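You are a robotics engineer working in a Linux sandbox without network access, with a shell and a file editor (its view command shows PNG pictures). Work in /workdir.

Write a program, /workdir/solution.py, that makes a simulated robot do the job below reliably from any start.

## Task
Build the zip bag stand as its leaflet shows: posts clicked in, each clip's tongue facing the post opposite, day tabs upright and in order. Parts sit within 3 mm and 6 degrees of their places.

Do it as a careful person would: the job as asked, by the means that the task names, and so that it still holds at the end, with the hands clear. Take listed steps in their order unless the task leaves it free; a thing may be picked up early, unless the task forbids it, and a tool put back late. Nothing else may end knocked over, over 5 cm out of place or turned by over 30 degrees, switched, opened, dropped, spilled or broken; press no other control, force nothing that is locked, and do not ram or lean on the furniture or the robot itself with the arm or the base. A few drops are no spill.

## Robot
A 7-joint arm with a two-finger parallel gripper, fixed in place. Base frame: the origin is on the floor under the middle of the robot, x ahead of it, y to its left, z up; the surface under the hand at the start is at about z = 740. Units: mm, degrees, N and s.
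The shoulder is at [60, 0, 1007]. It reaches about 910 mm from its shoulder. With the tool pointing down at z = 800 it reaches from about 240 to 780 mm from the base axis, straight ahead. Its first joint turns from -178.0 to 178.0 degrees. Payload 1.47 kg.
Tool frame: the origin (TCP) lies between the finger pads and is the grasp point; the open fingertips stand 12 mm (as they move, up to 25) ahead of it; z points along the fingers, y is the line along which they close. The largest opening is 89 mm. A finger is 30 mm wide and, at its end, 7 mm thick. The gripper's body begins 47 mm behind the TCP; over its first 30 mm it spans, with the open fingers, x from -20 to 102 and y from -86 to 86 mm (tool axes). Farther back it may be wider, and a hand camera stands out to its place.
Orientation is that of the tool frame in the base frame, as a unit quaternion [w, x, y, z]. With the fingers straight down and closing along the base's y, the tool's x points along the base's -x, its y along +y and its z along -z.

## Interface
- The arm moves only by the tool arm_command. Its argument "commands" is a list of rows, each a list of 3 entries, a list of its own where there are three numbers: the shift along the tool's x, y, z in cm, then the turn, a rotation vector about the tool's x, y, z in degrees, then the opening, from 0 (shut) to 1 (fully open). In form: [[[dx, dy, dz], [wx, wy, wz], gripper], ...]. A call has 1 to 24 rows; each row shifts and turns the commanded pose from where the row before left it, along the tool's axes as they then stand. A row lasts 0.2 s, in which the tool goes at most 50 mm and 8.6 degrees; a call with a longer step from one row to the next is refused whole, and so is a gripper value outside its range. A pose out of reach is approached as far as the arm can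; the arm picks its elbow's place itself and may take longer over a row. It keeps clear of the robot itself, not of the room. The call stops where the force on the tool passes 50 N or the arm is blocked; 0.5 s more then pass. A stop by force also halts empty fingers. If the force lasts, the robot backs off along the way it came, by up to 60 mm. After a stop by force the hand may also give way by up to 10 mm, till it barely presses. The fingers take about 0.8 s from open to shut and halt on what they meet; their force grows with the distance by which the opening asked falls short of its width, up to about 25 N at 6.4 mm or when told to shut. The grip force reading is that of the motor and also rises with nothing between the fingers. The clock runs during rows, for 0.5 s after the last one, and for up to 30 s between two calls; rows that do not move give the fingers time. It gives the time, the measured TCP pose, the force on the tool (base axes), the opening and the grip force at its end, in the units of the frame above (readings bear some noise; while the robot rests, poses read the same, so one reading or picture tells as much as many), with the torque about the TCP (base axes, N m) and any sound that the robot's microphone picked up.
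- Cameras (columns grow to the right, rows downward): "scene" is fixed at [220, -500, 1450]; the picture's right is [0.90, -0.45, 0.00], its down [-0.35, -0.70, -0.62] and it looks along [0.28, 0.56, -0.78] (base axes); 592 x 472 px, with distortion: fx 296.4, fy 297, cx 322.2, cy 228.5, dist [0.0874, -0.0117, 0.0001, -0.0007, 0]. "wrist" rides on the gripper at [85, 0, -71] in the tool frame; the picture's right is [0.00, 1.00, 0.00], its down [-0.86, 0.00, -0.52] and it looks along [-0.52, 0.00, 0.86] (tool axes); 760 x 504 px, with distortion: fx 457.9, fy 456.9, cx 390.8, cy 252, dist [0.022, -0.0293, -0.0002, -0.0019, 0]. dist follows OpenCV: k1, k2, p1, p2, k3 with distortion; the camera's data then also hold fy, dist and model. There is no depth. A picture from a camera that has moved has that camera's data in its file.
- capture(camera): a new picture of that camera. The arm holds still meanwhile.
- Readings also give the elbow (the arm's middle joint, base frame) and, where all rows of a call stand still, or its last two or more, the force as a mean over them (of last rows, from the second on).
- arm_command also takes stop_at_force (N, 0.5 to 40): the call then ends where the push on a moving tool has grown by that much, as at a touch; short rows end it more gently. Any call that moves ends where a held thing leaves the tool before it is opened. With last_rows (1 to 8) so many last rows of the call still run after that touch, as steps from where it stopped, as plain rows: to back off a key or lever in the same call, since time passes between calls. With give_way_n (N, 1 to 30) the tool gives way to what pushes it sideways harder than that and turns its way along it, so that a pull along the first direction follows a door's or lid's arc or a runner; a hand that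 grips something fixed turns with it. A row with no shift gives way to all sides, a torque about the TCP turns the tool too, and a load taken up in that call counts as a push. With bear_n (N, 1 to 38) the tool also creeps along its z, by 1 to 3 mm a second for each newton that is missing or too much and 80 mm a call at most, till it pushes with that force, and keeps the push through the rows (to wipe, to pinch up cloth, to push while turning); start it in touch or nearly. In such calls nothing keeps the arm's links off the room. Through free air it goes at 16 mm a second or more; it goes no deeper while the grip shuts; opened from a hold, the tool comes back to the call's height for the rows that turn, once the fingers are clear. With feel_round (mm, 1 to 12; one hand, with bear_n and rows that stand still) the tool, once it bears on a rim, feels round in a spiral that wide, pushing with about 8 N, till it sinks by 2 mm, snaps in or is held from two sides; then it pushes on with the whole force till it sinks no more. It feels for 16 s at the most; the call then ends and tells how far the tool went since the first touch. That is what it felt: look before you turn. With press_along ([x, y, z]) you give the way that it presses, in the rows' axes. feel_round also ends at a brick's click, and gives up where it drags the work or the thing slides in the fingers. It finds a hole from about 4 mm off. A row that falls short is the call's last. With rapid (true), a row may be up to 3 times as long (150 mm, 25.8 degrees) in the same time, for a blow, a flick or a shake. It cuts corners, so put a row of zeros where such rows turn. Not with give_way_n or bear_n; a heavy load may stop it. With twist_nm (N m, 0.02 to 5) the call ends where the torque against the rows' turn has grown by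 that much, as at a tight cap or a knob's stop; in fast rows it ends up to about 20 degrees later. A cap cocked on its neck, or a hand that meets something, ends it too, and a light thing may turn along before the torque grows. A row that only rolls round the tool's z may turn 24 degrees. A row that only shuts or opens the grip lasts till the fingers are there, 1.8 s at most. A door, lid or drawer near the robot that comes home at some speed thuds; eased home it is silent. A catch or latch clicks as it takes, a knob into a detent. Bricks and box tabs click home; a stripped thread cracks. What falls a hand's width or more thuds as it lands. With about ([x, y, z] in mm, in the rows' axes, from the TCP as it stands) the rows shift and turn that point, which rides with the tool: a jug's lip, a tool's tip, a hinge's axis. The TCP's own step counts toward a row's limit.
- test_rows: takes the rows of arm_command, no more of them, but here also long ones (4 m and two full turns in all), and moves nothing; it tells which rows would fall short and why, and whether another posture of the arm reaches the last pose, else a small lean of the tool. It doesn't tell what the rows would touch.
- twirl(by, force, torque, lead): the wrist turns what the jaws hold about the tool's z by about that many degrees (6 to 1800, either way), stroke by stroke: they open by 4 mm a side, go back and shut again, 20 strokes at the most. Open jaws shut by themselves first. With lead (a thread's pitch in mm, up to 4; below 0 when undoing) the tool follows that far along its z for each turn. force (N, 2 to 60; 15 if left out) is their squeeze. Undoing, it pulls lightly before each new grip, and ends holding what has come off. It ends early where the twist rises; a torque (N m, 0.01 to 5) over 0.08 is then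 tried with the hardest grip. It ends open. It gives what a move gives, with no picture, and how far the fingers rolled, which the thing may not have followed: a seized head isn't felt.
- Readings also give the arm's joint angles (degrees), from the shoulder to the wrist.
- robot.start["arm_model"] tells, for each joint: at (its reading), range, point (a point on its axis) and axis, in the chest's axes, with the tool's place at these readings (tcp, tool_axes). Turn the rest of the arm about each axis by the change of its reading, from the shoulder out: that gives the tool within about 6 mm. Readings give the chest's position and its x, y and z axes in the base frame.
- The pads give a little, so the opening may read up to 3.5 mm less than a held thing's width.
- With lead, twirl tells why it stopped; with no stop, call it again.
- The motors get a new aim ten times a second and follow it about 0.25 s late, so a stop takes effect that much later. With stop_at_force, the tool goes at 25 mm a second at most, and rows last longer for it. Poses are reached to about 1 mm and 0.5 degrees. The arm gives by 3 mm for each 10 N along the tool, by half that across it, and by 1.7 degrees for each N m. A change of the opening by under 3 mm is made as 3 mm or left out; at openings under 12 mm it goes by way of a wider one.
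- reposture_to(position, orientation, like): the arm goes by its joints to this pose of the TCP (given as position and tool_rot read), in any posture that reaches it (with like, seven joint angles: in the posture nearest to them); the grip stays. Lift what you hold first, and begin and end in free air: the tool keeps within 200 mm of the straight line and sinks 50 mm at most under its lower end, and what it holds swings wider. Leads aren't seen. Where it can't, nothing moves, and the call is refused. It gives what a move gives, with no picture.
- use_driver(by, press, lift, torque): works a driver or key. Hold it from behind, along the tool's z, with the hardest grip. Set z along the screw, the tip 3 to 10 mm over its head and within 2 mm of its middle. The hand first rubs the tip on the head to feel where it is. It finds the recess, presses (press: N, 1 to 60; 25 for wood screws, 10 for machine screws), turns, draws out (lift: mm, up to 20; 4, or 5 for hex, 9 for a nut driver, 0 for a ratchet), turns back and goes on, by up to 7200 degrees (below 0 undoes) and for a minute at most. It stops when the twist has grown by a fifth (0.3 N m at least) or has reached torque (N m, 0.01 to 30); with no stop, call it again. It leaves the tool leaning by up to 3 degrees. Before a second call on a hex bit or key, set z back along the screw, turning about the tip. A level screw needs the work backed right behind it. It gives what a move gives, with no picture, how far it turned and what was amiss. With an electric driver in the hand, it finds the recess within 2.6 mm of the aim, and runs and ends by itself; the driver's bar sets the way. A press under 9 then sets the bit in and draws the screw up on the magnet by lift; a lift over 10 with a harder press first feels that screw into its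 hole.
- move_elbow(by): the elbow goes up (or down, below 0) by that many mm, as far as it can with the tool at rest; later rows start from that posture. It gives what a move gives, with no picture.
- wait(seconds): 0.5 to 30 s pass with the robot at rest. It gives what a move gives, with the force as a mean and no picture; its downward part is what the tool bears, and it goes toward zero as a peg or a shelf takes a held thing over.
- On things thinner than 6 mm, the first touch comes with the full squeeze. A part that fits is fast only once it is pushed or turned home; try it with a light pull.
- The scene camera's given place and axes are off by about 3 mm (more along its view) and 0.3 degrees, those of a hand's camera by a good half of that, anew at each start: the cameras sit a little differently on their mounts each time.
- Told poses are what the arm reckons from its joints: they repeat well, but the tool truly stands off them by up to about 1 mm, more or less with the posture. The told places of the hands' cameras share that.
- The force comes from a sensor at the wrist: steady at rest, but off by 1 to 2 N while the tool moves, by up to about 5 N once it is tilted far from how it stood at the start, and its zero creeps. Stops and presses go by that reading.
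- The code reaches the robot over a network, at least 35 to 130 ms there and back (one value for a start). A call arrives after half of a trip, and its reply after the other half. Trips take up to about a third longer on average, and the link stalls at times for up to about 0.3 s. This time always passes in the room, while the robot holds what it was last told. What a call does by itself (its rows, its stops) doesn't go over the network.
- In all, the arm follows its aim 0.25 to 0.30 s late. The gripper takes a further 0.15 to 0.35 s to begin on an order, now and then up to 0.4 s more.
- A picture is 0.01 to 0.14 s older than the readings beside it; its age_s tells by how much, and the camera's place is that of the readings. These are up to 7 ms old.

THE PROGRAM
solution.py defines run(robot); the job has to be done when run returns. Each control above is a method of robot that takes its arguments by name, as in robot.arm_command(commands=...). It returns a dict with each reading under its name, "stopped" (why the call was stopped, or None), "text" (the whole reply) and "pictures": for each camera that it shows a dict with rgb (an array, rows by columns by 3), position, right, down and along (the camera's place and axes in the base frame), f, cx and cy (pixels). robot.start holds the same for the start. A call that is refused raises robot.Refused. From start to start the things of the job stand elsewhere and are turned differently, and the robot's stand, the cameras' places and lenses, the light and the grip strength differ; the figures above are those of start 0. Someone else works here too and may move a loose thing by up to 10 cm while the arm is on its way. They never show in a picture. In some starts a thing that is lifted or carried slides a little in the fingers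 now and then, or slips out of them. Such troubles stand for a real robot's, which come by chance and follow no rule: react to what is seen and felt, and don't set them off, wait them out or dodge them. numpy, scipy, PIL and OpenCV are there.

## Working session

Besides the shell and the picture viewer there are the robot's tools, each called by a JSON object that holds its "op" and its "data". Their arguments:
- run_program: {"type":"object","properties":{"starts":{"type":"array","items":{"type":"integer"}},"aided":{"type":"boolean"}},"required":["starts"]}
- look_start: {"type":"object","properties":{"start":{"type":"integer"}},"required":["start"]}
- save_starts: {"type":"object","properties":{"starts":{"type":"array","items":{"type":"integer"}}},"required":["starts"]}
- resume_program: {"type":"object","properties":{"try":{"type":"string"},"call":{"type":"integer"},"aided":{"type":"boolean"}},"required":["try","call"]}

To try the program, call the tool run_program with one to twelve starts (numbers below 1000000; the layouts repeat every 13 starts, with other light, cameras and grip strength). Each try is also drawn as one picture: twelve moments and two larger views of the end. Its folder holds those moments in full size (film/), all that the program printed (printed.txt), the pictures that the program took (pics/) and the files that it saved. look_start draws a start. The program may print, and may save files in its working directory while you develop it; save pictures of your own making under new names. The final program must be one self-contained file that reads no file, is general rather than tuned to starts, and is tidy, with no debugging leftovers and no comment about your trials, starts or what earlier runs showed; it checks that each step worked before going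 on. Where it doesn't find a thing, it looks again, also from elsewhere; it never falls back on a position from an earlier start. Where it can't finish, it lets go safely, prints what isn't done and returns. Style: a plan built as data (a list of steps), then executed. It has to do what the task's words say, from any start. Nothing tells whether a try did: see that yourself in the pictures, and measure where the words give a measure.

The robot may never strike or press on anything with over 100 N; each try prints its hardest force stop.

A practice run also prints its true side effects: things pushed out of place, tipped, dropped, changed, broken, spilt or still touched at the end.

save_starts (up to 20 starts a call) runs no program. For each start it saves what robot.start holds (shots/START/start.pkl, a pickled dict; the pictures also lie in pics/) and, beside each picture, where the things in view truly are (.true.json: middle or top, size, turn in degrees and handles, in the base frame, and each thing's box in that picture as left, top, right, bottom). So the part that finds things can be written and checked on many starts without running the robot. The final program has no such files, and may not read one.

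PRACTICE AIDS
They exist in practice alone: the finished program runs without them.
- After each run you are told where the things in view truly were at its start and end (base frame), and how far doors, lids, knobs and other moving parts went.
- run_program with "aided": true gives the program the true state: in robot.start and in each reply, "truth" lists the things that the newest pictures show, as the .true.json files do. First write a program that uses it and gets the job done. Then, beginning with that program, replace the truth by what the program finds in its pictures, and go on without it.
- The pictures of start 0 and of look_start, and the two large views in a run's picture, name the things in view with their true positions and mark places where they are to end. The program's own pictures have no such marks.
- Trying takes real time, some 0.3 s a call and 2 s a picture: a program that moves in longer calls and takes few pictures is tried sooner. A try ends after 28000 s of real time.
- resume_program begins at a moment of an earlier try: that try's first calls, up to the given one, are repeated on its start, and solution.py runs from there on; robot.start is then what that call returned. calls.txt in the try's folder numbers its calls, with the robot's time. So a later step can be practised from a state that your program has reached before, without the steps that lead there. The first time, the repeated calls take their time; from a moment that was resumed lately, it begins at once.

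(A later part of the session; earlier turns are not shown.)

```bash
cd /workdir; cat src/30_vision.py
```

```text
# ---------------------------------------------------------------- vision

HUES = {"green": (132, 38), "yellow": (52, 17), "red": (3, 18), "blue": (212, 22), "wood": (36, 17)}
RESTING = np.array([20, 20, 1, 0.4, 0.4, 10])
ANYHOW = np.array([20, 20, 20, 8, 8, 10])
LEVEL = np.array([20, 20, 0.005, 0.002, 0.002, 10])
ERROR_SPREAD = np.array([0.035] * 7 + [1.5] * 3 + [0.2] * 3)
Match = namedtuple("Match", "pose support")


def tinted(rgb, tint):
    """Which colours are of the given tint; white and grey stand for all that have no strong hue."""
    hsv = cv2.cvtColor(np.float32(rgb).reshape(-1, 1, 3), cv2.COLOR_RGB2HSV).reshape(rgb.shape)
    if tint not in HUES:
        return hsv[..., 1] < 0.4
    hue, play = HUES[tint]
    return (np.abs((hsv[..., 0] - hue + 180) % 360 - 180) < play) & (hsv[..., 1] > 0.27)


def lookup(image, pixels, fill=0):
    """An image's values at a table of pixel positions."""
    return cv2.remap(image, np.float32(pixels), None, cv2.INTER_LINEAR, borderValue=(fill,) * 4)


class View:
    """A picture of the hand camera, freed of distortion."""

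    def __init__(self, picture, blockers, sway, errors):
        """blockers are the blocks that ride with the tool; sway is how the tool moves with each joint."""
        axes = Rotation.from_matrix(np.array([picture["right"], picture["down"], picture["along"]]).T).as_matrix()
        self.told, self.blockers, self.sway = frame(picture["position"], axes) @ inverse(CAMERA), blockers, sway
        self.correct(errors)
        self.lens = np.array([[picture["f"], 0, picture["cx"]], [0, picture.get("fy", picture["f"]), picture["cy"]], [0, 0, 1]])
        self.size = picture["rgb"].shape[1::-1]
        maps = cv2.initUndistortRectifyMap(self.lens, np.float64(picture.get("dist", [0] * 5)), None, self.lens, self.size, cv2.CV_32FC1)
        self.rgb = cv2.GaussianBlur(cv2.remap(picture["rgb"], *maps, cv2.INTER_CUBIC, borderMode=cv2.BORDER_REPLICATE), (0, 0), 0.7)
        self.grain = np.median(np.linalg.norm(np.diff(np.float32(self.rgb[::4]), axis=1), axis=2))
        self.clear = np.zeros(self.size[::-1], np.uint8)
        self.clear[5:-5, 5:-5] = 1
        for outline in self.project(placed(self.tool, blockers)):
            hull = cv2.convexHull(np.int32(np.clip(outline, -8000, 8000)))
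            cv2.polylines(cv2.fillConvexPoly(self.clear, hull, 0), [hull], True, 0, 30)
        self.edge_field = None

    def correct(self, errors):
        """Sets the tool's and the camera's poses from the errors of the seven joints and of the camera's mount."""
        self.tool = self.told @ twist(self.sway @ errors[:7])
        self.pose = self.tool @ CAMERA @ twist(errors[7:])

    @property
    def eye(self):
        return self.pose[:3, 3]

    @property
    def matrix(self):
        return self.lens @ inverse(self.pose)[:3]

    def project(self, points):
        pixels = (points - self.eye) @ self.pose[:3, :3] @ self.lens.T
        return pixels[..., :2] / np.maximum(pixels[..., 2:], 1)

    def rays(self, pixels):
        return np.c_[pixels, np.ones(len(pixels))] @ inverse(self.lens).T @ self.pose[:3, :3].T

    def frames(self, points, border=6):
        pixels = self.project(points)
        return ((pixels > border) & (pixels < np.subtract(self.size, border))).all(-1)

    def shows(self, points, solids):
        """Which points lie in the picture and behind neither the blocks nor the fingers."""
        shown = self.frames(points)
        if shown.any():
            solids = np.vstack([solids, placed(self.tool, self.blockers)])
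            pixels, outlines = self.project(points[shown]), self.project(solids)
            across = ((outlines.max(1) > pixels.min(0)) & (outlines.min(1) < pixels.max(0))).all(1)
            shown[shown] = ~hidden(self.eye, points[shown], solids[across])
        return shown

    def edges(self):
        """The edge pixels, and for each the doubled heading of a level edge there, weighted by its strength."""
        slopes = np.stack([cv2.Sobel(self.rgb, cv2.CV_16S, *order) for order in ((1, 0), (0, 1))])
        floor = 8 * (1 + self.grain)
        rows, columns = np.nonzero(cv2.Canny(*slopes, floor, 1.6 * floor, L2gradient=True) & self.clear)
        slopes = np.float32(slopes[:, rows, columns])
        slopes = slopes[:, np.arange(len(rows)), np.linalg.norm(slopes, axis=0).argmax(1)].T
        pixels = np.c_[columns, rows]
        normals = np.c_[slopes, -dot(slopes, pixels)] @ self.lens @ self.pose[:3, :3].T
        doubled = 2 * np.arctan2(normals[:, 1], normals[:, 0])
        strength = np.minimum(1, np.linalg.norm(slopes, axis=1) / (2 * floor))
        return pixels, np.c_[np.cos(doubled), np.sin(doubled)] * strength[:, None]

    @property
    def field(self):
        """The edges' headings as a smooth image of bytes, with 128 for zero."""
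        if self.edge_field is None:
            pixels, headings = self.edges()
            field = np.zeros(self.size[::-1] + (2,), np.float32)
            field[pixels[:, 1], pixels[:, 0]] = headings
            field = 3.3 * cv2.GaussianBlur(field, (0, 0), 1.2)
            self.edge_field = np.uint8(128.5 + 127 * field / np.maximum(1, np.linalg.norm(field, axis=2, keepdims=True)))
        return self.edge_field

    def nearest_edges(self, pixels, tangents, reach):
        """For each pixel, the offset across its tangent to the best edge within reach, and that edge's weight."""
        steps = np.arange(-2 * round(reach) - 3, 2 * round(reach) + 4) / 2
        lines = pixels[:, None] + steps[:, None] * (tangents[:, None, ::-1] * [-1, 1])
        before, middle, after = (np.float32(lookup(self.rgb, lines + shift * tangents[:, None])) for shift in (-1.5, 0, 1.5))
        profile = (before + middle + after) / 3
        across = np.linalg.norm(profile[:, 2:] - profile[:, :-2], axis=2)
        left, here, right = across[:, :-2], across[:, 1:-1], across[:, 2:]
        floor = 1.5 + self.grain
        peaks = (here >= left) & (here > right) & (here > floor) & (np.linalg.norm(after - before, axis=2)[:, 2:-2] < 1.3 * here)
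        merit = peaks * np.sqrt(np.minimum(here, 40)) * np.exp(-(steps[2:-2] / reach) ** 2)
        best = np.arange(len(pixels)), merit.argmax(1)
        nudge = (left - right)[best] / np.minimum((left - 2 * here + right)[best], -1e-6)
        return steps[2:-2][best[1]] + np.clip(nudge, -1, 1) / 4, peaks[best] * np.minimum(1, here[best] / (4 * floor))

    def compare(self, points, tangents, reach):
        """The offsets from edge points to the picture's edges, their weights and their slopes in space.

        They count in pixels, or in half millimetres where those are larger.
        """
        matrix, pixels = self.matrix, self.project(points)
        depths = points @ matrix[2, :3] + matrix[2, 3]
        slopes = (matrix[:2, :3] - pixels[:, :, None] * matrix[2, :3]) / depths[:, None, None]
        along = unit(dot(slopes, tangents[:, None]))
        offsets, weights = self.nearest_edges(pixels, along, max(2, reach * self.lens[0, 0] / np.median(depths)))
        slopes = along[:, :1] * slopes[:, 1] - along[:, 1:] * slopes[:, 0]
        grain = np.maximum(1, 0.5 * np.linalg.norm(slopes, axis=1))
        return offsets / grain, weights, slopes / grain[:, None]


def levers(slopes, points, pivot):
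    """How the offsets change as the points are shifted along a pivot's axes and turned about them."""
    return np.hstack([slopes @ pivot[:3, :3], np.radians(np.cross(points - pivot[:3, 3], slopes)) @ pivot[:3, :3]])


def robust_step(slopes, offsets, weights, softness, so_far, spread):
    """The least-squares step that discounts stray offsets and keeps the whole change within its spread."""
    step = np.zeros(len(spread))
    for _ in range(5):
        weighted = slopes.T * (weights / (1 + ((offsets - slopes @ step.astype(slopes.dtype)) / softness) ** 2))
        step = np.linalg.solve(weighted @ slopes + np.diag(2.0 / spread ** 2), weighted @ offsets - 2 * so_far / spread ** 2)
    return step


def sightings(shape, pose, views, others):
    """The views that show a shape, each with the indices of the edge samples shown and which of them must stand out."""
    seen, points, solids = [], placed(pose, shape.edges), np.vstack([placed(pose, shape.solids), others])
    for view in views:
        shown = np.nonzero(view.shows(points, solids))[0]
        facing = dot(shape.sides[shown], (placed(inverse(pose), view.eye[None]) - shape.edges[shown])[:, None]) > 0
        outline = shape.marked[shown] | (facing[:, 0] != facing[:, 1])
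        if outline.sum() >= 6:
            seen.append((view, shown, outline))
    return seen


def fit(shape, pose, views, others=NO_SOLIDS, spread=RESTING, axes=np.eye(3), reaches=(4, 2.5, 1.5, 1)):
    """Moves a pose till the shape's edges lie on the pictures' edges.

    spread is how far it is expected to shift along the axes and turn about them. The match's support
    is the share of the shape's outline that the pictures confirm, with its short edges counting for more.
    """
    change = np.zeros(6)
    for stage, reach in enumerate(reaches):
        if stage % 2 == 0:
            seen = sightings(shape, pose, views, others)
        if not seen:
            return Match(pose, 0.0)
        rows = []
        for view, shown, outline in seen:
            points = placed(pose, shape.edges[shown])
            offsets, weights, slopes = view.compare(points, turned(pose, shape.tangents[shown]), reach)
            rows.append((levers(slopes, points, frame(pose[:3, 3], axes)), offsets, weights, outline, shown))
        slopes, offsets, weights, outline, shown = (np.concatenate(column) for column in zip(*rows))
        step = robust_step(slopes, offsets, weights * np.where(outline, 1, 0.5), 0.45 * reach, change, spread)
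        pose, change = moved(pose, step, axes), change + step
    hits = (np.abs(offsets - slopes @ step) < 1.2) & (weights > 0)
    direction = np.abs(shape.tangents[shown]).argmax(1)
    counts, confirmed = np.bincount(direction, outline), np.bincount(direction, outline & hits)
    return Match(pose, np.average(confirmed / (counts + 1), weights=np.sqrt(counts)))


def calibrate(things, views, errors, reaches):
    """Adjusts the things' poses and the errors of the joints and the camera's mount till all views agree."""
    spread = np.concatenate([ERROR_SPREAD] + [LEVEL if thing.shape is BASE else RESTING for thing in things])
    change = np.r_[errors, np.zeros(6 * len(things))]
    for stage, reach in enumerate(reaches):
        if stage % 2 == 0:
            seen = [sightings(thing.shape, thing.pose, views, NO_SOLIDS) for thing in things]
        rows = []
        for index, thing in enumerate(things):
            for view, shown, outline in seen[index]:
                some = shown[outline][::3]
                points = placed(thing.pose, thing.shape.edges[some])
                offsets, weights, slopes = view.compare(points, turned(thing.pose, thing.shape.tangents[some]), reach)
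                block = np.zeros((len(points), len(spread)), np.float32)
                block[:, :13] = -np.hstack([levers(slopes, points, view.tool) @ view.sway, levers(slopes, points, view.pose)])
                block[:, 13 + 6 * index:19 + 6 * index] = levers(slopes, points, frame(thing.place))
                rows.append((block, np.float32(offsets), np.float32(weights)))
        step = robust_step(*(np.concatenate(column) for column in zip(*rows)), 0.45 * reach, change, spread)
        change = change + step
        for thing, motion in zip(things, step[13:].reshape(-1, 6)):
            thing.pose = moved(thing.pose, motion)
        for view in views:
            view.correct(change[:13])
    return change[:13]


def colouring(shape, pose, views, others=NO_SOLIDS):
    """The share of the shape's plain faces that show its tint, and how bright its dark faces are beside them."""
    points, normals = placed(pose, shape.patches), turned(pose, shape.patch_normals)
    plain, dimness = [np.zeros(1)], []
    for view in views:
        shown = dot(normals, unit(view.eye - points)) > 0.3
        shown[shown] = view.shows(points[shown], np.vstack([placed(pose, shape.solids), others]))
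        if shown.any():
            rgb, dark = lookup(view.rgb, view.project(points[shown])[None])[0], shape.patch_dark[shown]
            plain.append(tinted(rgb, shape.tint)[~dark])
            if dark.sum() > 2 and (~dark).sum() > 2:
                dimness.append(rgb[dark].max(1).mean() / (1 + np.median(rgb[~dark].max(1))))
    return np.concatenate(plain).mean(), np.median(dimness) if dimness else np.nan


def tint_share(points, tint, views):
    """For each point, the share of the views framing it that show the tint close by."""
    shown = np.array([lookup(view.clear, view.project(points)[None])[0] for view in views])
    coloured = [lookup(cv2.dilate(np.uint8(tinted(view.rgb, tint)), np.ones((5, 5))), view.project(points)[None])[0] for view in views]
    return (shown * coloured).sum(0) / np.maximum(1, shown.sum(0))


class Sheet:
    """The views laid flat on a level plane and averaged, so that only edges at that height stay sharp."""

    def __init__(self, views, height, area, step=1.5):
        low, high = area
        self.low, self.step = low, step
        size = np.int32((high - low) / step) + 1
        total = np.zeros((size[1], size[0], 6), np.float32)
        for view in views:
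            reach = 0.85 * (view.eye[2] - height)
            first = np.clip(np.int32((view.eye[:2] - reach - low) / step), 0, size)
            last = np.clip(np.int32((view.eye[:2] + reach - low) / step), 0, size)
            if (last > first).all():
                corner = low + first * step
                warp = view.matrix @ [[step, 0, corner[0]], [0, step, corner[1]], [0, 0, height], [0, 0, 1]]
                field, rgb, clear = (cv2.warpPerspective(image, warp, tuple(map(int, last - first)), flags=cv2.INTER_LINEAR | cv2.WARP_INVERSE_MAP)
                                     for image in (view.field, view.rgb, view.clear))
                x, y = (np.float32(corner[k] + step * np.arange(last[k] - first[k]) - view.eye[k]) / reach for k in (0, 1))
                weight = clear * np.maximum(0, 1 - x ** 2 - y[:, None] ** 2, dtype=np.float32)
                total[first[1]:last[1], first[0]:last[0]] += np.dstack([np.float32(field) / 127 - 128 / 127, rgb, clear]) * weight[..., None]
        self.weight = total[..., 5]
        self.field, self.rgb = total[..., :2] / (total[..., 5:] + 0.8), total[..., 2:5] / (total[..., 5:] + 1e-6)

    def at(self, image, points):
        cells = np.clip(np.int32((points[..., :2] - self.low) / self.step + 0.5), 0, np.subtract(image.shape[1::-1], 1))
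        return image[cells[..., 1], cells[..., 0]]


def proposals(shape, rest, views, area, count, taken=NO_SOLIDS):
    """Likely poses of a shape that lies as in the rest pose, in an area and outside the taken blocks; the best first."""
    points, tangents = placed(rest, shape.edges), turned(rest, shape.tangents)
    upper = (turned(rest, shape.sides)[..., 2].max(1) > 0.9) & (points[:, 2] > points[:, 2].max() - 6.5)
    points, tangents = points[upper], tangents[upper]
    headings = np.arctan2(tangents[:, 1], tangents[:, 0]) + np.pi / 2
    sheet = Sheet(views, np.median(points[:, 2]), area)
    field = cv2.GaussianBlur(sheet.field, (0, 0), 0.8)
    strength = np.linalg.norm(field, axis=2)
    patches = placed(rest, shape.patches)[(turned(rest, shape.patch_normals)[:, 2] > 0.9) & ~shape.patch_dark]
    patches = patches[np.linspace(0, len(patches) - 1, 9).astype(int)]
    coloured = cv2.dilate(np.uint8(tinted(sheet.rgb, shape.tint)), np.ones((9, 9)))
    rows, columns = np.nonzero((strength > 0.2) & (cv2.dilate(coloured, np.ones((7, 7))) > 0))
    spots = np.c_[sheet.low + np.c_[columns, rows] * sheet.step, np.zeros(len(rows))]
    across = np.arctan2(field[rows, columns, 1], field[rows, columns, 0]) / 2

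    def best(poses, samples, kept):
        some = np.linspace(0, len(points) - 1, samples).astype(int)
        doubled = 2 * (headings[some] + np.arctan2(poses[:, 1, 0], poses[:, 0, 0])[:, None])
        scores = dot(sheet.at(field, placed(poses, points[some])), np.stack([np.cos(doubled), np.sin(doubled)], -1)).mean(1)
        order = np.argsort(-scores)[:kept]
        return poses[order[scores[order] > 0.1]]

    likely = []
    for anchor, flip in itertools.product(np.linspace(0, len(points) - 1, 4).astype(int), (0, 180)):
        poses = frame(spots, rotation(Z, np.degrees(across - headings[anchor]) + flip)) @ frame(-points[anchor] * [1, 1, 0])
        likely.append(best(poses[sheet.at(coloured, placed(poses, patches)).mean(1) > 0.5], 12, 600))
    poses = best(np.vstack(likely), 100, 4000)
    poses, chosen = poses @ rest, []
    poses = poses[outside(poses[:, :3, 3], taken) > 5]
    while len(poses) and len(chosen) < count:
        chosen.append(poses[0])
        poses = poses[apart(poses, poses[0])[0] > np.clip(shape.radius / 4, 12, 20)]
    return chosen


def edge_cloud(views):
    """The points in space at which several views agree on an edge."""
    found = []
    for index, view in enumerate(views):
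        others = sorted((other for other in views if np.linalg.norm(other.eye - view.eye) > 40),
                        key=lambda other: np.linalg.norm(other.eye - view.eye))[:11]
        pixels, headings = view.edges()
        some = np.random.default_rng(index).permutation(len(pixels))[:4500]
        rays, headings = view.rays(pixels[some]), np.float32(unit(headings[some]))
        steep = rays[:, 2] < -0.5
        rays, headings = rays[steep] / -rays[steep, 2:], headings[steep]
        if len(others) < 3 or not len(rays):
            continue
        nearness = np.linspace(1, 2.1, 130, dtype=np.float32) / np.float32(view.eye[2] - TABLE + 6)
        agreement, witnesses = np.zeros((2, len(rays), len(nearness)), np.float32)
        for other in others:
            start, way = np.float32(other.matrix @ np.r_[view.eye, 1]), np.float32(rays @ other.matrix[:, :3].T)
            u, v, w = (way[:, k, None] + start[k] * nearness for k in range(3))
            spots = np.dstack([u, v]) / np.maximum(w, 1e-3)[..., None]
            bearing = 2 * np.arctan2(*(other.eye - view.eye)[1::-1])
            crosswise = np.float32(np.sqrt(0.51 + 0.49 * headings @ [[np.cos(bearing)], [np.sin(bearing)]]))
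            field, weight = np.float32(lookup(other.field, spots, 128)) - 128, lookup(other.clear, spots) * crosswise
            agreement += weight * np.clip((field[..., 0] * headings[:, :1] + field[..., 1] * headings[:, 1:]) / 100, 0, 1)
            witnesses += weight
        score = agreement / (witnesses + 1)
        best = score.argmax(1)
        rival = np.where(np.abs(np.arange(len(nearness)) - best[:, None]) > 5, score, 0).max(1)
        sure = (score.max(1) > 0.6) & (score.max(1) - rival > 0.14)
        found.append(np.c_[view.eye + rays[sure] / nearness[best[sure], None], np.full(sure.sum(), index)])
    points = np.vstack(found + [np.zeros((0, 4))])
    distances, neighbours = cKDTree(points[:, :3]).query(points[:, :3], 8, distance_upper_bound=4)
    seconded = (np.isfinite(distances) & (np.r_[points[:, 3], 0][neighbours] != points[:, 3:])).sum(1) >= 2
    return points[seconded, :3]


def strays(shape, cloud, count):
    """Likely poses of a shape that may lie in any way, by how well its upper edges run through a cloud; the best first."""
    chance, tree = np.random.default_rng(0), cKDTree(cloud)

    def nearness(points):
        return np.maximum(0, 1 - (tree.query(points, distance_upper_bound=4)[0] / 4) ** 2)

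    def along(origins, ways):
        across = unit(np.cross(ways, chance.normal(size=ways.shape)))
        return frame(origins, np.stack([ways, across, np.cross(ways, across)], -1))

    def best(poses, samples, kept):
        some = np.linspace(0, len(shape.edges) - 1, samples).astype(int)
        poses = poses[placed(poses, shape.edges[some])[..., 2].min(1) > TABLE - 4]
        upper = (shape.sides[some] @ poses[:, None, 2, :3, None]).max((2, 3)) > 0.3
        return poses[np.argsort(-(nearness(placed(poses, shape.edges[some])) * upper).sum(1))[:kept]]

    def distinct(poses, kept):
        chosen = []
        while len(poses) and len(chosen) < kept:
            chosen.append(poses[0])
            poses = poses[np.linalg.norm(placed(poses, shape.corners) - placed(poses[0], shape.corners), axis=2).max(1) > 8]
        return chosen

    lines = cloud[chance.integers(len(cloud), size=(150000, 2))]
    lengths = np.linalg.norm(lines[:, 1] - lines[:, 0], axis=1)
    lines = lines[(lengths > min(0.6 * shape.radius, 30)) & (lengths < 1.6 * shape.radius)]
    lines = lines[nearness(np.linspace(lines[:, 0], lines[:, 1], 6, axis=1)[:, 1:-1]).min(1, initial=1) > 0.7]
    if not len(lines):
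        return []
    lines, samples = lines[chance.integers(len(lines), size=30000)], chance.integers(len(shape.edges), size=30000)
    poses = along(lines.mean(1), unit(lines[:, 1] - lines[:, 0])) @ inverse(along(shape.edges[samples], shape.tangents[samples]))
    polished = []
    for pose in distinct(best(best(poses, 24, 1500), 90, 300), 4 * count):
        for size in (3, 2, 1.3, 0.8):
            nudges = chance.normal(0, size, (60, 6)) * np.repeat([0.7, 40 / shape.radius], 3) * (np.arange(60) > 0)[:, None]
            pose = np.vstack([best(pose @ twist(nudges), 90, 1), pose[None]])[0]
        polished.append(pose)
    return distinct(best(np.array(polished), 150, 4 * count), count) if polished else []
```

```bash
cd /workdir; cat src/40_world.py src/50_arm.py
```

```text
# ---------------------------------------------------------------- what is known of the table

KIT = {BASE: 1, RACK: 1, RAIL: 2, POST: 6, CLIP: 6, MON: 1, TUE: 1, WED: 1, HOLDER: 1}
USUAL_RESTS = {POST: [(0, 0), (1, 0), (1, 8), (2, 0)], **{tab: [(0, 6), (1, 0), (1, 18)] for tab in TABS}}
WORKSPACE = np.array([[200.0, -800.0], [1100.0, 700.0]])
MAST = np.array([-100.0, 170.0])
ROBOT_BODY = np.array([(x + radius * np.cos(a), y + radius * np.sin(a), z)
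                       for x, y, radius, top in ((60, 0, 95, 1080), (*MAST, 70, 1560))
                       for a, z in grid(np.arange(0, 6.2, 0.2), range(740, top, 20))])


class Thing:
    """One of the kit's things. Once it is built in, seat is its pose in the base's frame."""

    def __init__(self, shape, pose):
        self.shape, self.pose, self.seat = shape, pose, None

    @property
    def place(self):
        return self.pose[:3, 3]

    @property
    def solids(self):
        return placed(self.pose, self.shape.solids)


class Assembly:
    """The base with the parts that are built in, as one shape to fit."""

    def __init__(self, parts):
        members = [(BASE, SAME)] + [(part.shape, part.seat) for part in parts]
        for name, carry in (("solids", placed), ("edges", placed), ("tangents", turned), ("sides", turned)):
            setattr(self, name, np.vstack([carry(seat, getattr(shape, name)) for shape, seat in members]))
        self.marked = np.concatenate([shape.marked for shape, _ in members])


class Obstacles:
    """Points to keep clear of, above a floor."""

    def __init__(self, points, floor):
        self.tree, self.floor = cKDTree(points, balanced_tree=False, compact_nodes=False), floor

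    def gap(self, centres, radii, enough):
        """The least gap between each set of spheres and the points, up to the gap that is enough."""
        gaps = np.full(centres.shape[:-1], float(enough))
        for radius in np.unique(radii):
            some = radii == radius
            gaps[..., some] = self.tree.query(centres[..., some, :], distance_upper_bound=radius + enough)[0] - radius
        return gaps.min(-1, initial=enough)

    def room(self, centres, radii, enough):
        """The same, with the floor counted in."""
        return np.minimum(self.gap(centres, radii, enough), (centres[..., 2] - radii).min(-1) - self.floor)


def within(points, area):
    return ((points[..., :2] >= area[0]) & (points[..., :2] <= area[1])).all(-1)


def views_of(pose, views, count=8):
    framing = [view for view in views if view.frames(pose[:3, 3], 15)]
    return sorted(framing or views, key=lambda view: np.linalg.norm(view.eye - pose[:3, 3]))[:count]


def overlap(shape, pose, thing, depth):
    """The share of a shape's surface that would lie that deep within another thing."""
    return (outside(placed(inverse(thing.pose) @ pose, shape.skin[::5]), thing.shape.solids) < -depth).mean()


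def filled_down(points):
    """The points, and more that fill the room beneath them."""
    tops = np.unique(np.round(points / [4, 4, 12]), axis=0) * [4, 4, 12]
    beneath = np.unique(np.vstack([tops - depth * Z for depth in range(12, 300, 12)]), axis=0)
    return np.vstack([points, beneath[beneath[:, 2] > TABLE]])


class World:
    """The kit's things, the walls, and the edges of all other things: as clutter now, and as scenery at the first look."""

    def __init__(self):
        self.things, self.failed_grasps, self.floor = [], [], TABLE + 160
        self.scenery = self.walls = np.zeros((0, 3))
        self.set_clutter(np.zeros((0, 3)))

    def set_clutter(self, points):
        """The room beneath the clutter's edges counts as filled, and what is tall enough to be knocked over as a hazard."""
        self.clutter, self.bulk = points, filled_down(points)
        self.hazards = Obstacles(filled_down(points[points[:, 2] > TABLE + 16]), TABLE)

    def all(self, shape):
        return [thing for thing in self.things if thing.shape is shape]

    @property
    def base(self):
        return self.all(BASE)[0]

    @property
    def built(self):
        return [thing for thing in self.things if thing.seat is not None]

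    def loose(self, shape):
        return [thing for thing in self.all(shape) if thing.seat is None]

    @property
    def lacking(self):
        return [shape for shape, count in KIT.items() if shape.grips and len(self.all(shape)) < count]

    def lies_by_base(self, thing):
        skin = placed(inverse(self.base.pose) @ thing.pose, thing.shape.skin)
        return (outside(skin * [1, 1, 0], BASE.solids[:1]) < 35).any()

    def move_base(self, pose):
        self.base.pose = pose
        for part in self.built:
            part.pose = pose @ part.seat

    def solids(self, near, without=()):
        """The blocks of the things that might hide a pose from the camera."""
        return np.vstack([NO_SOLIDS] + [thing.solids for thing in self.things if thing not in without
                                        and np.linalg.norm(thing.place - near[:3, 3]) < thing.shape.radius + 170])

    def obstacles(self, without=(), hollow=False):
        """All that stands in the way; if it is to be hollow, with nothing but the edges of the clutter."""
        skins = [placed(thing.pose, thing.shape.skin) for thing in self.things if thing not in without]
        return Obstacles(np.vstack([ROBOT_BODY, self.walls, self.clutter if hollow else self.bulk, *skins]), self.floor)

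    def map_walls(self, views):
        """Fences the table off where the green wall or the unseen begins, and wider at the height of sills."""
        sheet = Sheet(views, TABLE, WORKSPACE, step=5)
        greenness = (sheet.rgb[..., 1] - sheet.rgb[..., ::2].max(2)) / (sheet.rgb.mean(2) + 5)
        green = ndimage.binary_opening(greenness > np.median(greenness[sheet.weight > 0]) + 0.13, np.ones((3, 3)))
        patches, count = ndimage.label(green)
        wall = green & (np.bincount(patches.ravel(), minlength=count + 1)[patches] > 300)
        regions, _ = ndimage.label((sheet.weight > 0) & ~wall)
        table = ndimage.binary_fill_holes(regions == np.bincount(regions[regions > 0]).argmax())
        inset = ndimage.distance_transform_edt(table | (np.arange(table.shape[1]) < 24) & table[:, 24:25]) * sheet.step
        fence = []
        for distance, heights in ((0, range(740, 980, 20)), (40, range(980, 1400, 20))):
            rows, columns = np.nonzero((inset > distance) & (inset <= distance + sheet.step))
            fence += [np.c_[sheet.low + np.c_[columns, rows][::2] * sheet.step, np.full(len(rows), height)[::2]] for height in heights]
        self.walls = np.vstack(fence)

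    def recognise(self, shape, pose, views, without=(), spread=RESTING, loyalty=0.0):
        """Fits a shape near a pose, each way round that it might lie; the other ways must be better by the loyalty.

        Ways that tip the thing over must be better still, unless it may lie anyhow. The match's support
        is zero where the colours deny it.
        """
        views, others = views_of(pose, views), self.solids(pose, without)
        guesses = pose @ shape.doubles
        if shape is POST and abs(pose[2, 2]) < 0.1:
            guesses[1] = moved(pose, np.r_[0, 0, 0, 180 * Z])
        best = Match(pose, 0.0)
        for index, guess in enumerate(guesses):
            match = fit(shape, guess, views, others, spread)
            if match.support < 0.3 and index == 0:
                break
            tipped = spread is not ANYHOW and abs(guess[2, 2] - pose[2, 2]) > 0.5
            merit = match.support - loyalty * bool(index) - 0.1 * tipped
            if merit > max(0.4, best.support):
                share, dimness = colouring(shape, match.pose, views, others)
                merit -= 2 * np.nan_to_num(np.clip(dimness - 0.8, 0, 0.2)) * (shape is POST)
                if share > (0.3 if shape.tint in HUES else 0.6) and merit > best.support:
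                    best = Match(match.pose, merit)
        return best

    def admit(self, shape, poses, views, least=0.52, **manner):
        """Takes in the best of the poses that the views confirm, till the kit's number is reached."""
        matches = [self.recognise(shape, pose, views, **manner) for pose in poses]
        for match in sorted(matches, key=lambda match: -match.support):
            if match.support > (least if shape.grips else 0.42) and len(self.all(shape)) < KIT[shape]:
                if (all(overlap(shape, match.pose, thing, -0.7) < 0.3 for thing in self.all(shape))
                        and overlap(shape, match.pose, self.base, 1.5) < 0.35):
                    self.things.append(Thing(shape, match.pose))

    def find_base(self, views, area):
        """Finds the base anew, with all that is built on it."""
        poses = [thing.pose for thing in self.all(BASE)] + proposals(BASE, raised(SAME, TABLE), views, area, 4)
        assembly = Assembly(self.built)
        matches = [fit(assembly, pose @ turn, views_of(pose, views, 12), spread=LEVEL, reaches=(7, 4, 2.5, 2))
                   for pose in poses for turn in BASE.doubles]
        best = max(matches, key=lambda match: match.support, default=Match(SAME, 0))
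        if best.support > 0.4:
            self.things += [] if self.all(BASE) else [Thing(BASE, best.pose)]
            self.move_base(best.pose)
        return best.support > 0.4

    def find_parts(self, views, area, carried=None, least=0.52):
        """Replaces the loose things known in an area by those that the views show with the least support."""
        earlier = [thing for thing in self.things if thing.seat is None and thing.shape is not BASE
                   and thing is not carried and within(thing.place, area)]
        self.things = [thing for thing in self.things if thing not in earlier]
        wider = np.clip(area + [[-100], [100]], *WORKSPACE)
        for shape, count in KIT.items():
            self.admit(shape, [thing.pose for thing in earlier if thing.shape is shape], views, loyalty=0.08)
            for rest, height in USUAL_RESTS.get(shape, [(0, 0)]):
                if len(self.all(shape)) < count:
                    taken = np.vstack([NO_SOLIDS] + [thing.solids for thing in self.all(shape) if thing is not carried])
                    poses = proposals(shape, raised(shape.rests[rest], TABLE + height), views, wider, 2 * count + 4, taken)
                    self.admit(shape, poses, views, least)

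    def find_clutter(self, cloud, area, carried=None):
        """Replaces the clutter known in an area by what an edge cloud shows."""
        cloud = cloud[within(cloud, area) & (cloud[:, 2] > TABLE + 8)]
        cloud = self.foreign(np.vstack([self.clutter[~within(self.clutter, area)], cloud]), carried)
        self.set_clutter(cloud[cKDTree(cloud).query_ball_point(cloud, 12, return_length=True) >= 14])
        self.floor = TABLE

    def unexplained(self, cloud):
        """The points above the table that belong neither to the kit's known things nor to the scenery."""
        cloud = cloud[cloud[:, 2] > TABLE + 2]
        cloud = cloud[cKDTree(self.scenery).query(cloud, distance_upper_bound=7)[0] > 6]
        return cloud[outside(cloud, np.vstack([thing.solids for thing in self.things])) > 2]

    def suspects(self, cloud, views):
        """The places at which most unexplained points gather that stand out well and have the tint of a lacking part."""
        cloud = self.unexplained(cloud)
        cloud = cloud[outside(cloud - 4 * Z, np.vstack([thing.solids for thing in self.things])) > 2]
        if len(cloud):
            cloud = cloud[sum(tint_share(cloud, shape.tint, views) for shape in self.lacking) * np.ones(len(cloud)) > 0.6]
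        while len(cloud):
            crowd = cloud[max(cKDTree(cloud).query_ball_point(cloud, 30), key=len)]
            if len(crowd) < 8:
                break
            yield crowd.mean(0)
            cloud = cloud[np.linalg.norm(cloud - crowd.mean(0), axis=1) > 70]

    def find_stray(self, views, place, doubted=None):
        """Seeks the parts that are lacking around a place, however they may lie; a doubted part is sought anew."""
        self.things = [thing for thing in self.things if thing is not doubted]
        cloud = self.unexplained(edge_cloud(views))
        for shape in self.lacking:
            near = cloud[np.linalg.norm(cloud - place, axis=1) < 1.6 * shape.radius + 20]
            poses = [doubted.pose] if doubted and doubted.shape is shape else []
            self.admit(shape, poses + (strays(shape, near, 4) if len(near) > 20 else []), views, spread=ANYHOW)
            for tab in self.all(shape) if shape in TABS else []:
                self.read_lettering(tab, views)
        self.set_clutter(self.foreign(self.clutter))

    def read_lettering(self, tab, views):
        """Turns a tab's pose about its face till the lettering lies where the views show it."""
        poses, others = tab.pose @ spin(Y, np.arange(0.0, 360, 90)), self.solids(tab.pose, [tab])
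        dimness = np.nan_to_num([colouring(tab.shape, pose, views, others)[1] for pose in poses], nan=1)
        tab.pose = poses[(dimness - 0.08 * poses[:, 2, 2]).argmin()]

    def foreign(self, points, carried=None):
        """The points that belong to none of the kit's things."""
        for thing in self.things:
            if thing is not carried and len(points):
                skin = placed(thing.pose, thing.shape.skin)
                distances, nearest = cKDTree(skin[:, :2]).query(points[:, :2], distance_upper_bound=7)
                points = points[(distances > 6) | ((points[:, 2] > skin[:, 2].max() + 9) & (thing.shape is not BASE))]
        return points


# ---------------------------------------------------------------- the arm

class Setback(Exception):
    """Something did not go as planned. The step may be tried again, after a new look around the place if one is given."""

    def __init__(self, reason, place=None):
        super().__init__(reason)
        self.place = place


class NoWay(Setback):
    """The arm cannot get to a pose."""


def told_pose(reading):
    return frame(reading["position"], Rotation.from_quat(np.roll(reading["tool_rot"], -1)).as_matrix())


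def angle_about(axis, start, end):
    return np.degrees(np.arctan2(np.cross(start, end) @ axis, dot(start, end) - (start @ axis) * (end @ axis)))


def two_turns(outer, inner, start, end, side):
    """The angles about two square axes that carry one vector into another; side picks one of two ways."""
    a, b = (end @ outer)[..., None], (start @ inner)[..., None]
    between = a * outer + b * inner + side[:, None] * np.sqrt(dot(end, end)[..., None] - a ** 2 - b ** 2 + 0j) * np.cross(outer, inner)
    between = np.where(between.imag == 0, between.real, np.nan)
    return angle_about(outer, between, end), angle_about(inner, start, between)


class Kinematics:
    """The arm's joints, from the model that the robot tells."""

    LINK_SHARES, LINK_RADII = np.linspace(0, 1, 6)[:, None], np.array([58.0, 58, 58, 64, 64, 64])

    def __init__(self, start):
< truncated lines 294-298 >
...w, self.wrist = self.points[[1, 3, 5]]
        self.low, self.high = np.array(model["range"], float).T + [[4], [-4]]
        self.low[3], self.high[3], self.low[5], self.high[5] = 30, 166, -45, 135
        self.missed = []
        self.span = np.linalg.norm(placed(self.joint(3, self.low[3] - self.zero[3]), self.wrist[None]) - self.shoulder)

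    def joint(self, index, change):
        axes = rotation(self.axes[index], change)
        return frame(self.points[index] - axes @ self.points[index], axes)

    def chain(self, postures):
        return list(itertools.accumulate((self.joint(k, postures[..., k] - self.zero[k]) for k in range(7)), np.matmul))

    def sway(self, posture):
        """How the tool shifts and turns, in its own axes, for a degree more in each joint."""
        chain = np.array(self.chain(posture))
        chain = inverse(chain[6] @ self.tool) @ chain
        points, axes = placed(chain, self.points[:, None])[:, 0], turned(chain, self.axes[:, None])[:, 0]
        return np.hstack([np.radians(np.cross(points, axes)), axes]).T

    def forward(self, postures):
        """The tool's poses, and the centres of spheres along the forearm from wrist to elbow."""
        chain = self.chain(postures)
        wrist, elbow = placed(chain[5], self.wrist[None]), placed(chain[3], self.elbow[None])
        return chain[6] @ self.tool, wrist + self.LINK_SHARES * (elbow - wrist)

    def in_reach(self, poses):
        wrist = placed(inverse(self.tool), self.wrist[None])[0]
        shoulder = turned(np.swapaxes(poses, -1, -2), (self.shoulder - poses[..., :3, 3])[..., None, :])[..., 0, :]
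        return np.hypot(np.hypot(shoulder[..., 0], shoulder[..., 1]) - np.hypot(*wrist[:2]), shoulder[..., 2] - wrist[2]) < self.span

    @np.errstate(invalid="ignore")
    def postures(self, pose):
        """The postures that reach a pose, in closed form for each whole degree of the last joint."""
        axes, last = self.axes, np.arange(self.low[6], self.high[6]) - self.zero[6]
        chain = pose @ inverse(self.tool) @ self.joint(6, -last)
        reach = placed(chain, self.wrist[None])[:, 0] - self.shoulder
        picks = grid(np.nonzero(np.linalg.norm(reach, axis=1) < self.span)[0], (-1, 1), (-1, 1)).reshape(-1, 3)
        chain, reach, last = (values[picks[:, 0].astype(int)] for values in (chain[:, :3, :3], reach, last))
        fore, upper = self.wrist - self.elbow, self.shoulder - self.elbow
        bend = angle_about(axes[3], fore, upper)
        cosine = (fore @ fore + upper @ upper - dot(reach, reach)) / (2 * np.linalg.norm(fore) * np.linalg.norm(upper))
        elbow = bend - np.sign(bend) * np.degrees(np.arccos(cosine))
        bent = rotation(axes[3], elbow)
        wrist = two_turns(axes[4], axes[5], (reach[:, None] @ chain)[:, 0], fore - upper @ bent, picks[:, 1])
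        rest = chain @ np.swapaxes(bent @ rotation(axes[4], wrist[0]) @ rotation(axes[5], wrist[1]), 1, 2)
        shoulder = two_turns(axes[0], axes[1], axes[2], rest @ axes[2], picks[:, 2])
        roll = np.swapaxes(rotation(axes[0], shoulder[0]) @ rotation(axes[1], shoulder[1]), 1, 2) @ rest
        changes = np.stack([*shoulder, angle_about(axes[2], axes[3], roll @ axes[3]), elbow, *wrist, last], 1)
        postures = (changes + self.zero + 180) % 360 - 180
        return postures[((postures >= self.low) & (postures <= self.high)).all(1)]

    def strain(self, postures):
        """How awkward postures are: near the joints' limits, rolled, missed before, or with the elbow ill placed."""
        margins = np.minimum(postures - self.low, self.high - postures)
        elbow = self.forward(postures)[1][:, -1]
        return (np.maximum(0, 1 - margins / 18) ** 2 @ [3, 3, 3, 2, 3, 2, 3] + np.abs(postures[:, [2, 4]]).sum(1) / 250
                + sum(2 * (np.abs(postures - missed).max(1) < 20) for missed in self.missed[-6:])
                + np.maximum(0, 1250 - elbow[:, 2]) / 150 + 50 * (elbow[:, 2] < 1000) + np.maximum(0, 10 - elbow[:, 0]) / 25
                + np.maximum(0, 210 - np.linalg.norm(elbow[:, :2] - MAST, axis=1)) / 25)

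    def column(self, pose, lift, obstacles, near):
        """The best posture at a height over a pose from which the tool can go straight down to it, and its cost."""
        upper, lower = self.postures(raised(pose, lift)), self.postures(pose)
        if len(upper) and len(lower):
            steps, nearest = cKDTree(lower).query(upper)
            costs = (self.strain(upper) + self.strain(lower)[nearest]) / 2 + (steps / 50) ** 2 + np.abs(upper - near).max(1) / 300
            for index in np.argsort(costs)[:60:4]:
                links = self.forward(np.array([upper[index], lower[nearest[index]]]))[1]
                if costs[index] < 12 and obstacles.room(links, self.LINK_RADII, 12).min() >= 12:
                    return upper[index], costs[index]
        return None, np.inf


class Arm:
    """Moves the robot, and keeps track of the pose that it was last told to hold."""

    HOME = np.array([430.0, 0.0])

    def __init__(self, robot):
        self.robot, self.reading, self.kinematics = robot, robot.start, Kinematics(robot.start)
        self.errors = np.zeros(13)
        self.told_aim, self.opening = told_pose(self.reading), min(self.width, WIDEST)

    def error(self, posture):
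        """How the tool truly stands, seen from its told pose."""
        return twist(self.kinematics.sway(posture) @ self.errors[:7])

    @property
    def pose(self):
        return told_pose(self.reading) @ self.error(self.joints)

    @property
    def aim(self):
        return self.told_aim @ self.error(self.joints)

    @property
    def joints(self):
        return np.array(self.reading["joint angles"], float)

    @property
    def width(self):
        return self.reading["width"]

    def view(self, held=NO_SOLIDS):
        """Takes a picture. Later moves count from the camera's told place, which takes the arm's sag out of them."""
        picture = self.robot.capture(camera="wrist")["pictures"]["wrist"]
        view = View(picture, np.vstack([fingers(self.width), held]), self.kinematics.sway(self.joints), self.errors)
        self.told_aim = view.told
        return view

    def grip(self, width):
        self.opening = float(np.clip(width, 0, WIDEST))
        self.reading = self.robot.arm_command(commands=[[[0, 0, 0], [0, 0, 0], self.opening / WIDEST]])

    def glide(self, target, stride=40, **guard):
        """Goes straight to a pose by strides. Returns the sounds heard; a stop leaves the aim where the tool got to."""
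        start, target = self.told_aim, target @ inverse(self.error(self.joints))
        way = target[:3, 3] - start[:3, 3]
        turn = Rotation.from_matrix(start[:3, :3].T @ target[:3, :3]).as_rotvec(degrees=True)
        count = int(max(np.linalg.norm(way) / stride, np.linalg.norm(turn) / 7)) + 1
        rows = [[(way @ start[:3, :3] @ rotation(turn, np.linalg.norm(turn) * k / count) / count / 10).tolist(),
                 (turn / count).tolist(), self.opening / WIDEST] for k in range(count)]
        rows += [] if guard else [[[0, 0, 0], [0, 0, 0], self.opening / WIDEST]]
        self.told_aim, heard = target, ""
        for first in range(0, len(rows), 24):
            self.reading = self.robot.arm_command(commands=rows[first:first + 24], **guard)
            heard += str(self.reading.get("heard", ""))
            if self.reading["stopped"]:
                here = told_pose(self.reading)
                share = (here[:3, 3] - start[:3, 3]) @ way / max(way @ way, 1e-9)
                self.told_aim = frame(start[:3, 3] + share * way, target[:3, :3]) if guard else here
                break
        return heard

    def reach(self, target, stride=40):
        """Glides to a pose in free air and tells whether the tool got there."""
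        for _ in range(2):
            self.glide(target, stride)
            distance, angle = apart(self.pose, target)
            if self.reading["stopped"] or (distance < 2.5 and angle < 1.5):
                return not self.reading["stopped"]
            self.told_aim = told_pose(self.reading)
        return False

    def feel(self, target, force=4, stride=3):
        """Glides slowly towards a pose till something pushes back, and tells how far short of it the tool is."""
        self.glide(target, stride, stop_at_force=force)
        return apart(self.pose, target)[0]

    def feel_round(self, radius, force):
        """Bears down on a rim and feels round in a spiral till the tool sinks."""
        self.reading = self.robot.arm_command(commands=[[[0, 0, 0], [0, 0, 0], self.opening / WIDEST]], bear_n=force,
                                              feel_round=radius, press_along=(-self.told_aim[2, :3]).tolist())
        self.told_aim = frame(self.reading["position"], self.told_aim[:3, :3])

    def relax(self, lift=0.3):
        """Takes the strain off the tool where it stands."""
        self.glide(raised(self.pose, lift))

    def room(self, postures, body, obstacles):
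        """How much room the hand's spheres and the forearm have in each posture."""
        poses, links = self.kinematics.forward(postures)
        return obstacles.room(np.concatenate([placed(poses, body[0]), links], -2), np.r_[body[1], Kinematics.LINK_RADII], 30)

    def clear_way(self, start, end, body, obstacles, margin):
        """Whether the straight way between two postures keeps a margin; near its ends it may be as close as they are."""
        poses, links = self.kinematics.forward(np.linspace(start, end, 9))
        length = np.linalg.norm(np.diff(np.concatenate([placed(poses, body[0]), links], 1), axis=0), axis=2).max(1).sum()
        count = int(length / 12) + 3
        room, growth = self.room(np.linspace(start, end, count), body, obstacles), 0.1 * np.linspace(0, length, count) - 3
        return (room >= np.minimum(margin, np.minimum(room[0] + growth, room[-1] + growth[::-1]))).all()

    def waypoints(self, posture, body, obstacles):
        """Postures with room to spare above a posture and towards the middle of the workspace."""
        pose = self.kinematics.forward(posture)[0]
        inward = np.r_[unit(self.HOME - pose[:2, 3]), 0]
        for up, back in ((60, 0), (130, 0), (10, 60), (50, 50), (30, 140), (120, 110), (220, 60), (200, 220)):
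            options = self.kinematics.postures(frame(up * Z + back * inward) @ pose)
            if len(options):
                option = options[(np.linalg.norm(options - posture, axis=1) + 10 * self.kinematics.strain(options)).argmin()]
                if self.room(option, body, obstacles) > 16:
                    yield option

    def detours(self, postures, body, obstacles):
        """Easy postures with room to spare, scattered round the given ones."""
        kinematics, chance = self.kinematics, np.random.default_rng(0)
        options = np.clip(chance.normal(np.repeat(postures, 120, 0), 18), kinematics.low, kinematics.high)
        options = options[(self.room(options, body, obstacles) > 28) & (kinematics.forward(options)[0][:, 2, 2] < -0.2)]
        return options[kinematics.strain(options) < 12][::4]

    def route(self, goal, body, obstacles):
        """The shortest chain of postures from here to the goal whose legs are all clear, by the widest margin that serves."""
        start = self.joints
        if self.clear_way(start, goal, body, obstacles, 28):
            return [goal]
        usual = [start, goal] + [node for near in (start, goal, (start + goal) / 2) for node in self.waypoints(near, body, obstacles)]
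        for margin, roundabout in ((28, False), (16, False), (16, True), (8, True)):
            nodes = np.array(usual + list(self.detours(np.linspace(start, goal, 5), body, obstacles) if roundabout else []))
            lengths = np.linalg.norm((nodes[:, None] - nodes) * [1.5, 2, 1, 1.5, 0.7, 1, 0.4], axis=2) + 15
            checked = set()
            while (previous := csgraph.dijkstra(lengths, indices=0, return_predecessors=True)[1])[1] >= 0:
                path = [1]
                while path[0] != 0:
                    path.insert(0, previous[path[0]])
                for leg in zip(path, path[1:]):
                    if leg not in checked and not self.clear_way(*nodes[list(leg)], body, obstacles, margin):
                        lengths[leg] = lengths[leg[::-1]] = 0
                        break
                    checked.add(leg)
                else:
                    return list(nodes[path[1:]])
        raise NoWay("there is no clear way")

    def follow(self, start, end):
        """Goes from one posture to another by the joints, and tells whether it got there.

        The way is halved where the tool would swing wide, sink or sway, or where the robot refuses it.
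        """
        poses = self.kinematics.forward(np.linspace(start, end, 13))[0]
        places, pointing = poses[:, :3, 3], poses[:, :3, 2]
        swing = np.linalg.norm(places - np.linspace(places[0], places[-1], 13), axis=1).max()
        sway = np.ptp(np.degrees(np.arccos(np.clip(pointing @ pointing[[0, -1]].T, -1, 1))).sum(1))
        short = np.abs(end - start).max() < 12
        if short or (swing < 110 and sway < 14 and places[:, 2].min() > places[[0, -1], 2].min() - 25):
            jumped = self.jump(poses[-1], end)
            if jumped or short:
                return (jumped or self.reach(poses[-1], 15)) and np.abs(self.joints - end).max() < 25
        return self.follow(start, (start + end) / 2) and self.follow((start + end) / 2, end)

    def jump(self, target, posture):
        """Has the robot go to a pose by its joints, and tells whether it agreed to."""
        target = target @ inverse(self.error(posture))
        quaternion = np.roll(Rotation.from_matrix(target[:3, :3]).as_quat(), 1)
        try:
            self.reading = self.robot.reposture_to(position=target[:3, 3].tolist(), orientation=quaternion.tolist(),
                                                   like=posture.tolist())
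        except self.robot.Refused:
            return False
        self.told_aim = told_pose(self.reading) if self.reading["stopped"] else target
        if self.reading["stopped"]:
            raise Setback(self.reading["stopped"], self.pose[:3, 3])
        return True

    def travel(self, pose, lift, body, obstacles):
        """Goes by the joints and around the obstacles to a height over a pose, from where it can go straight down."""
        for _ in range(4):
            posture, _ = self.kinematics.column(pose, lift, obstacles, self.joints)
            if posture is None:
                raise NoWay("the place is out of reach")
            path = [self.joints] + self.route(posture, body, obstacles)
            if all(self.follow(*leg) for leg in zip(path, path[1:])):
                return
            if self.reading["stopped"]:
                raise Setback(self.reading["stopped"], self.pose[:3, 3])
            self.kinematics.missed.append(posture)
        raise NoWay("the arm finds no way there")
```

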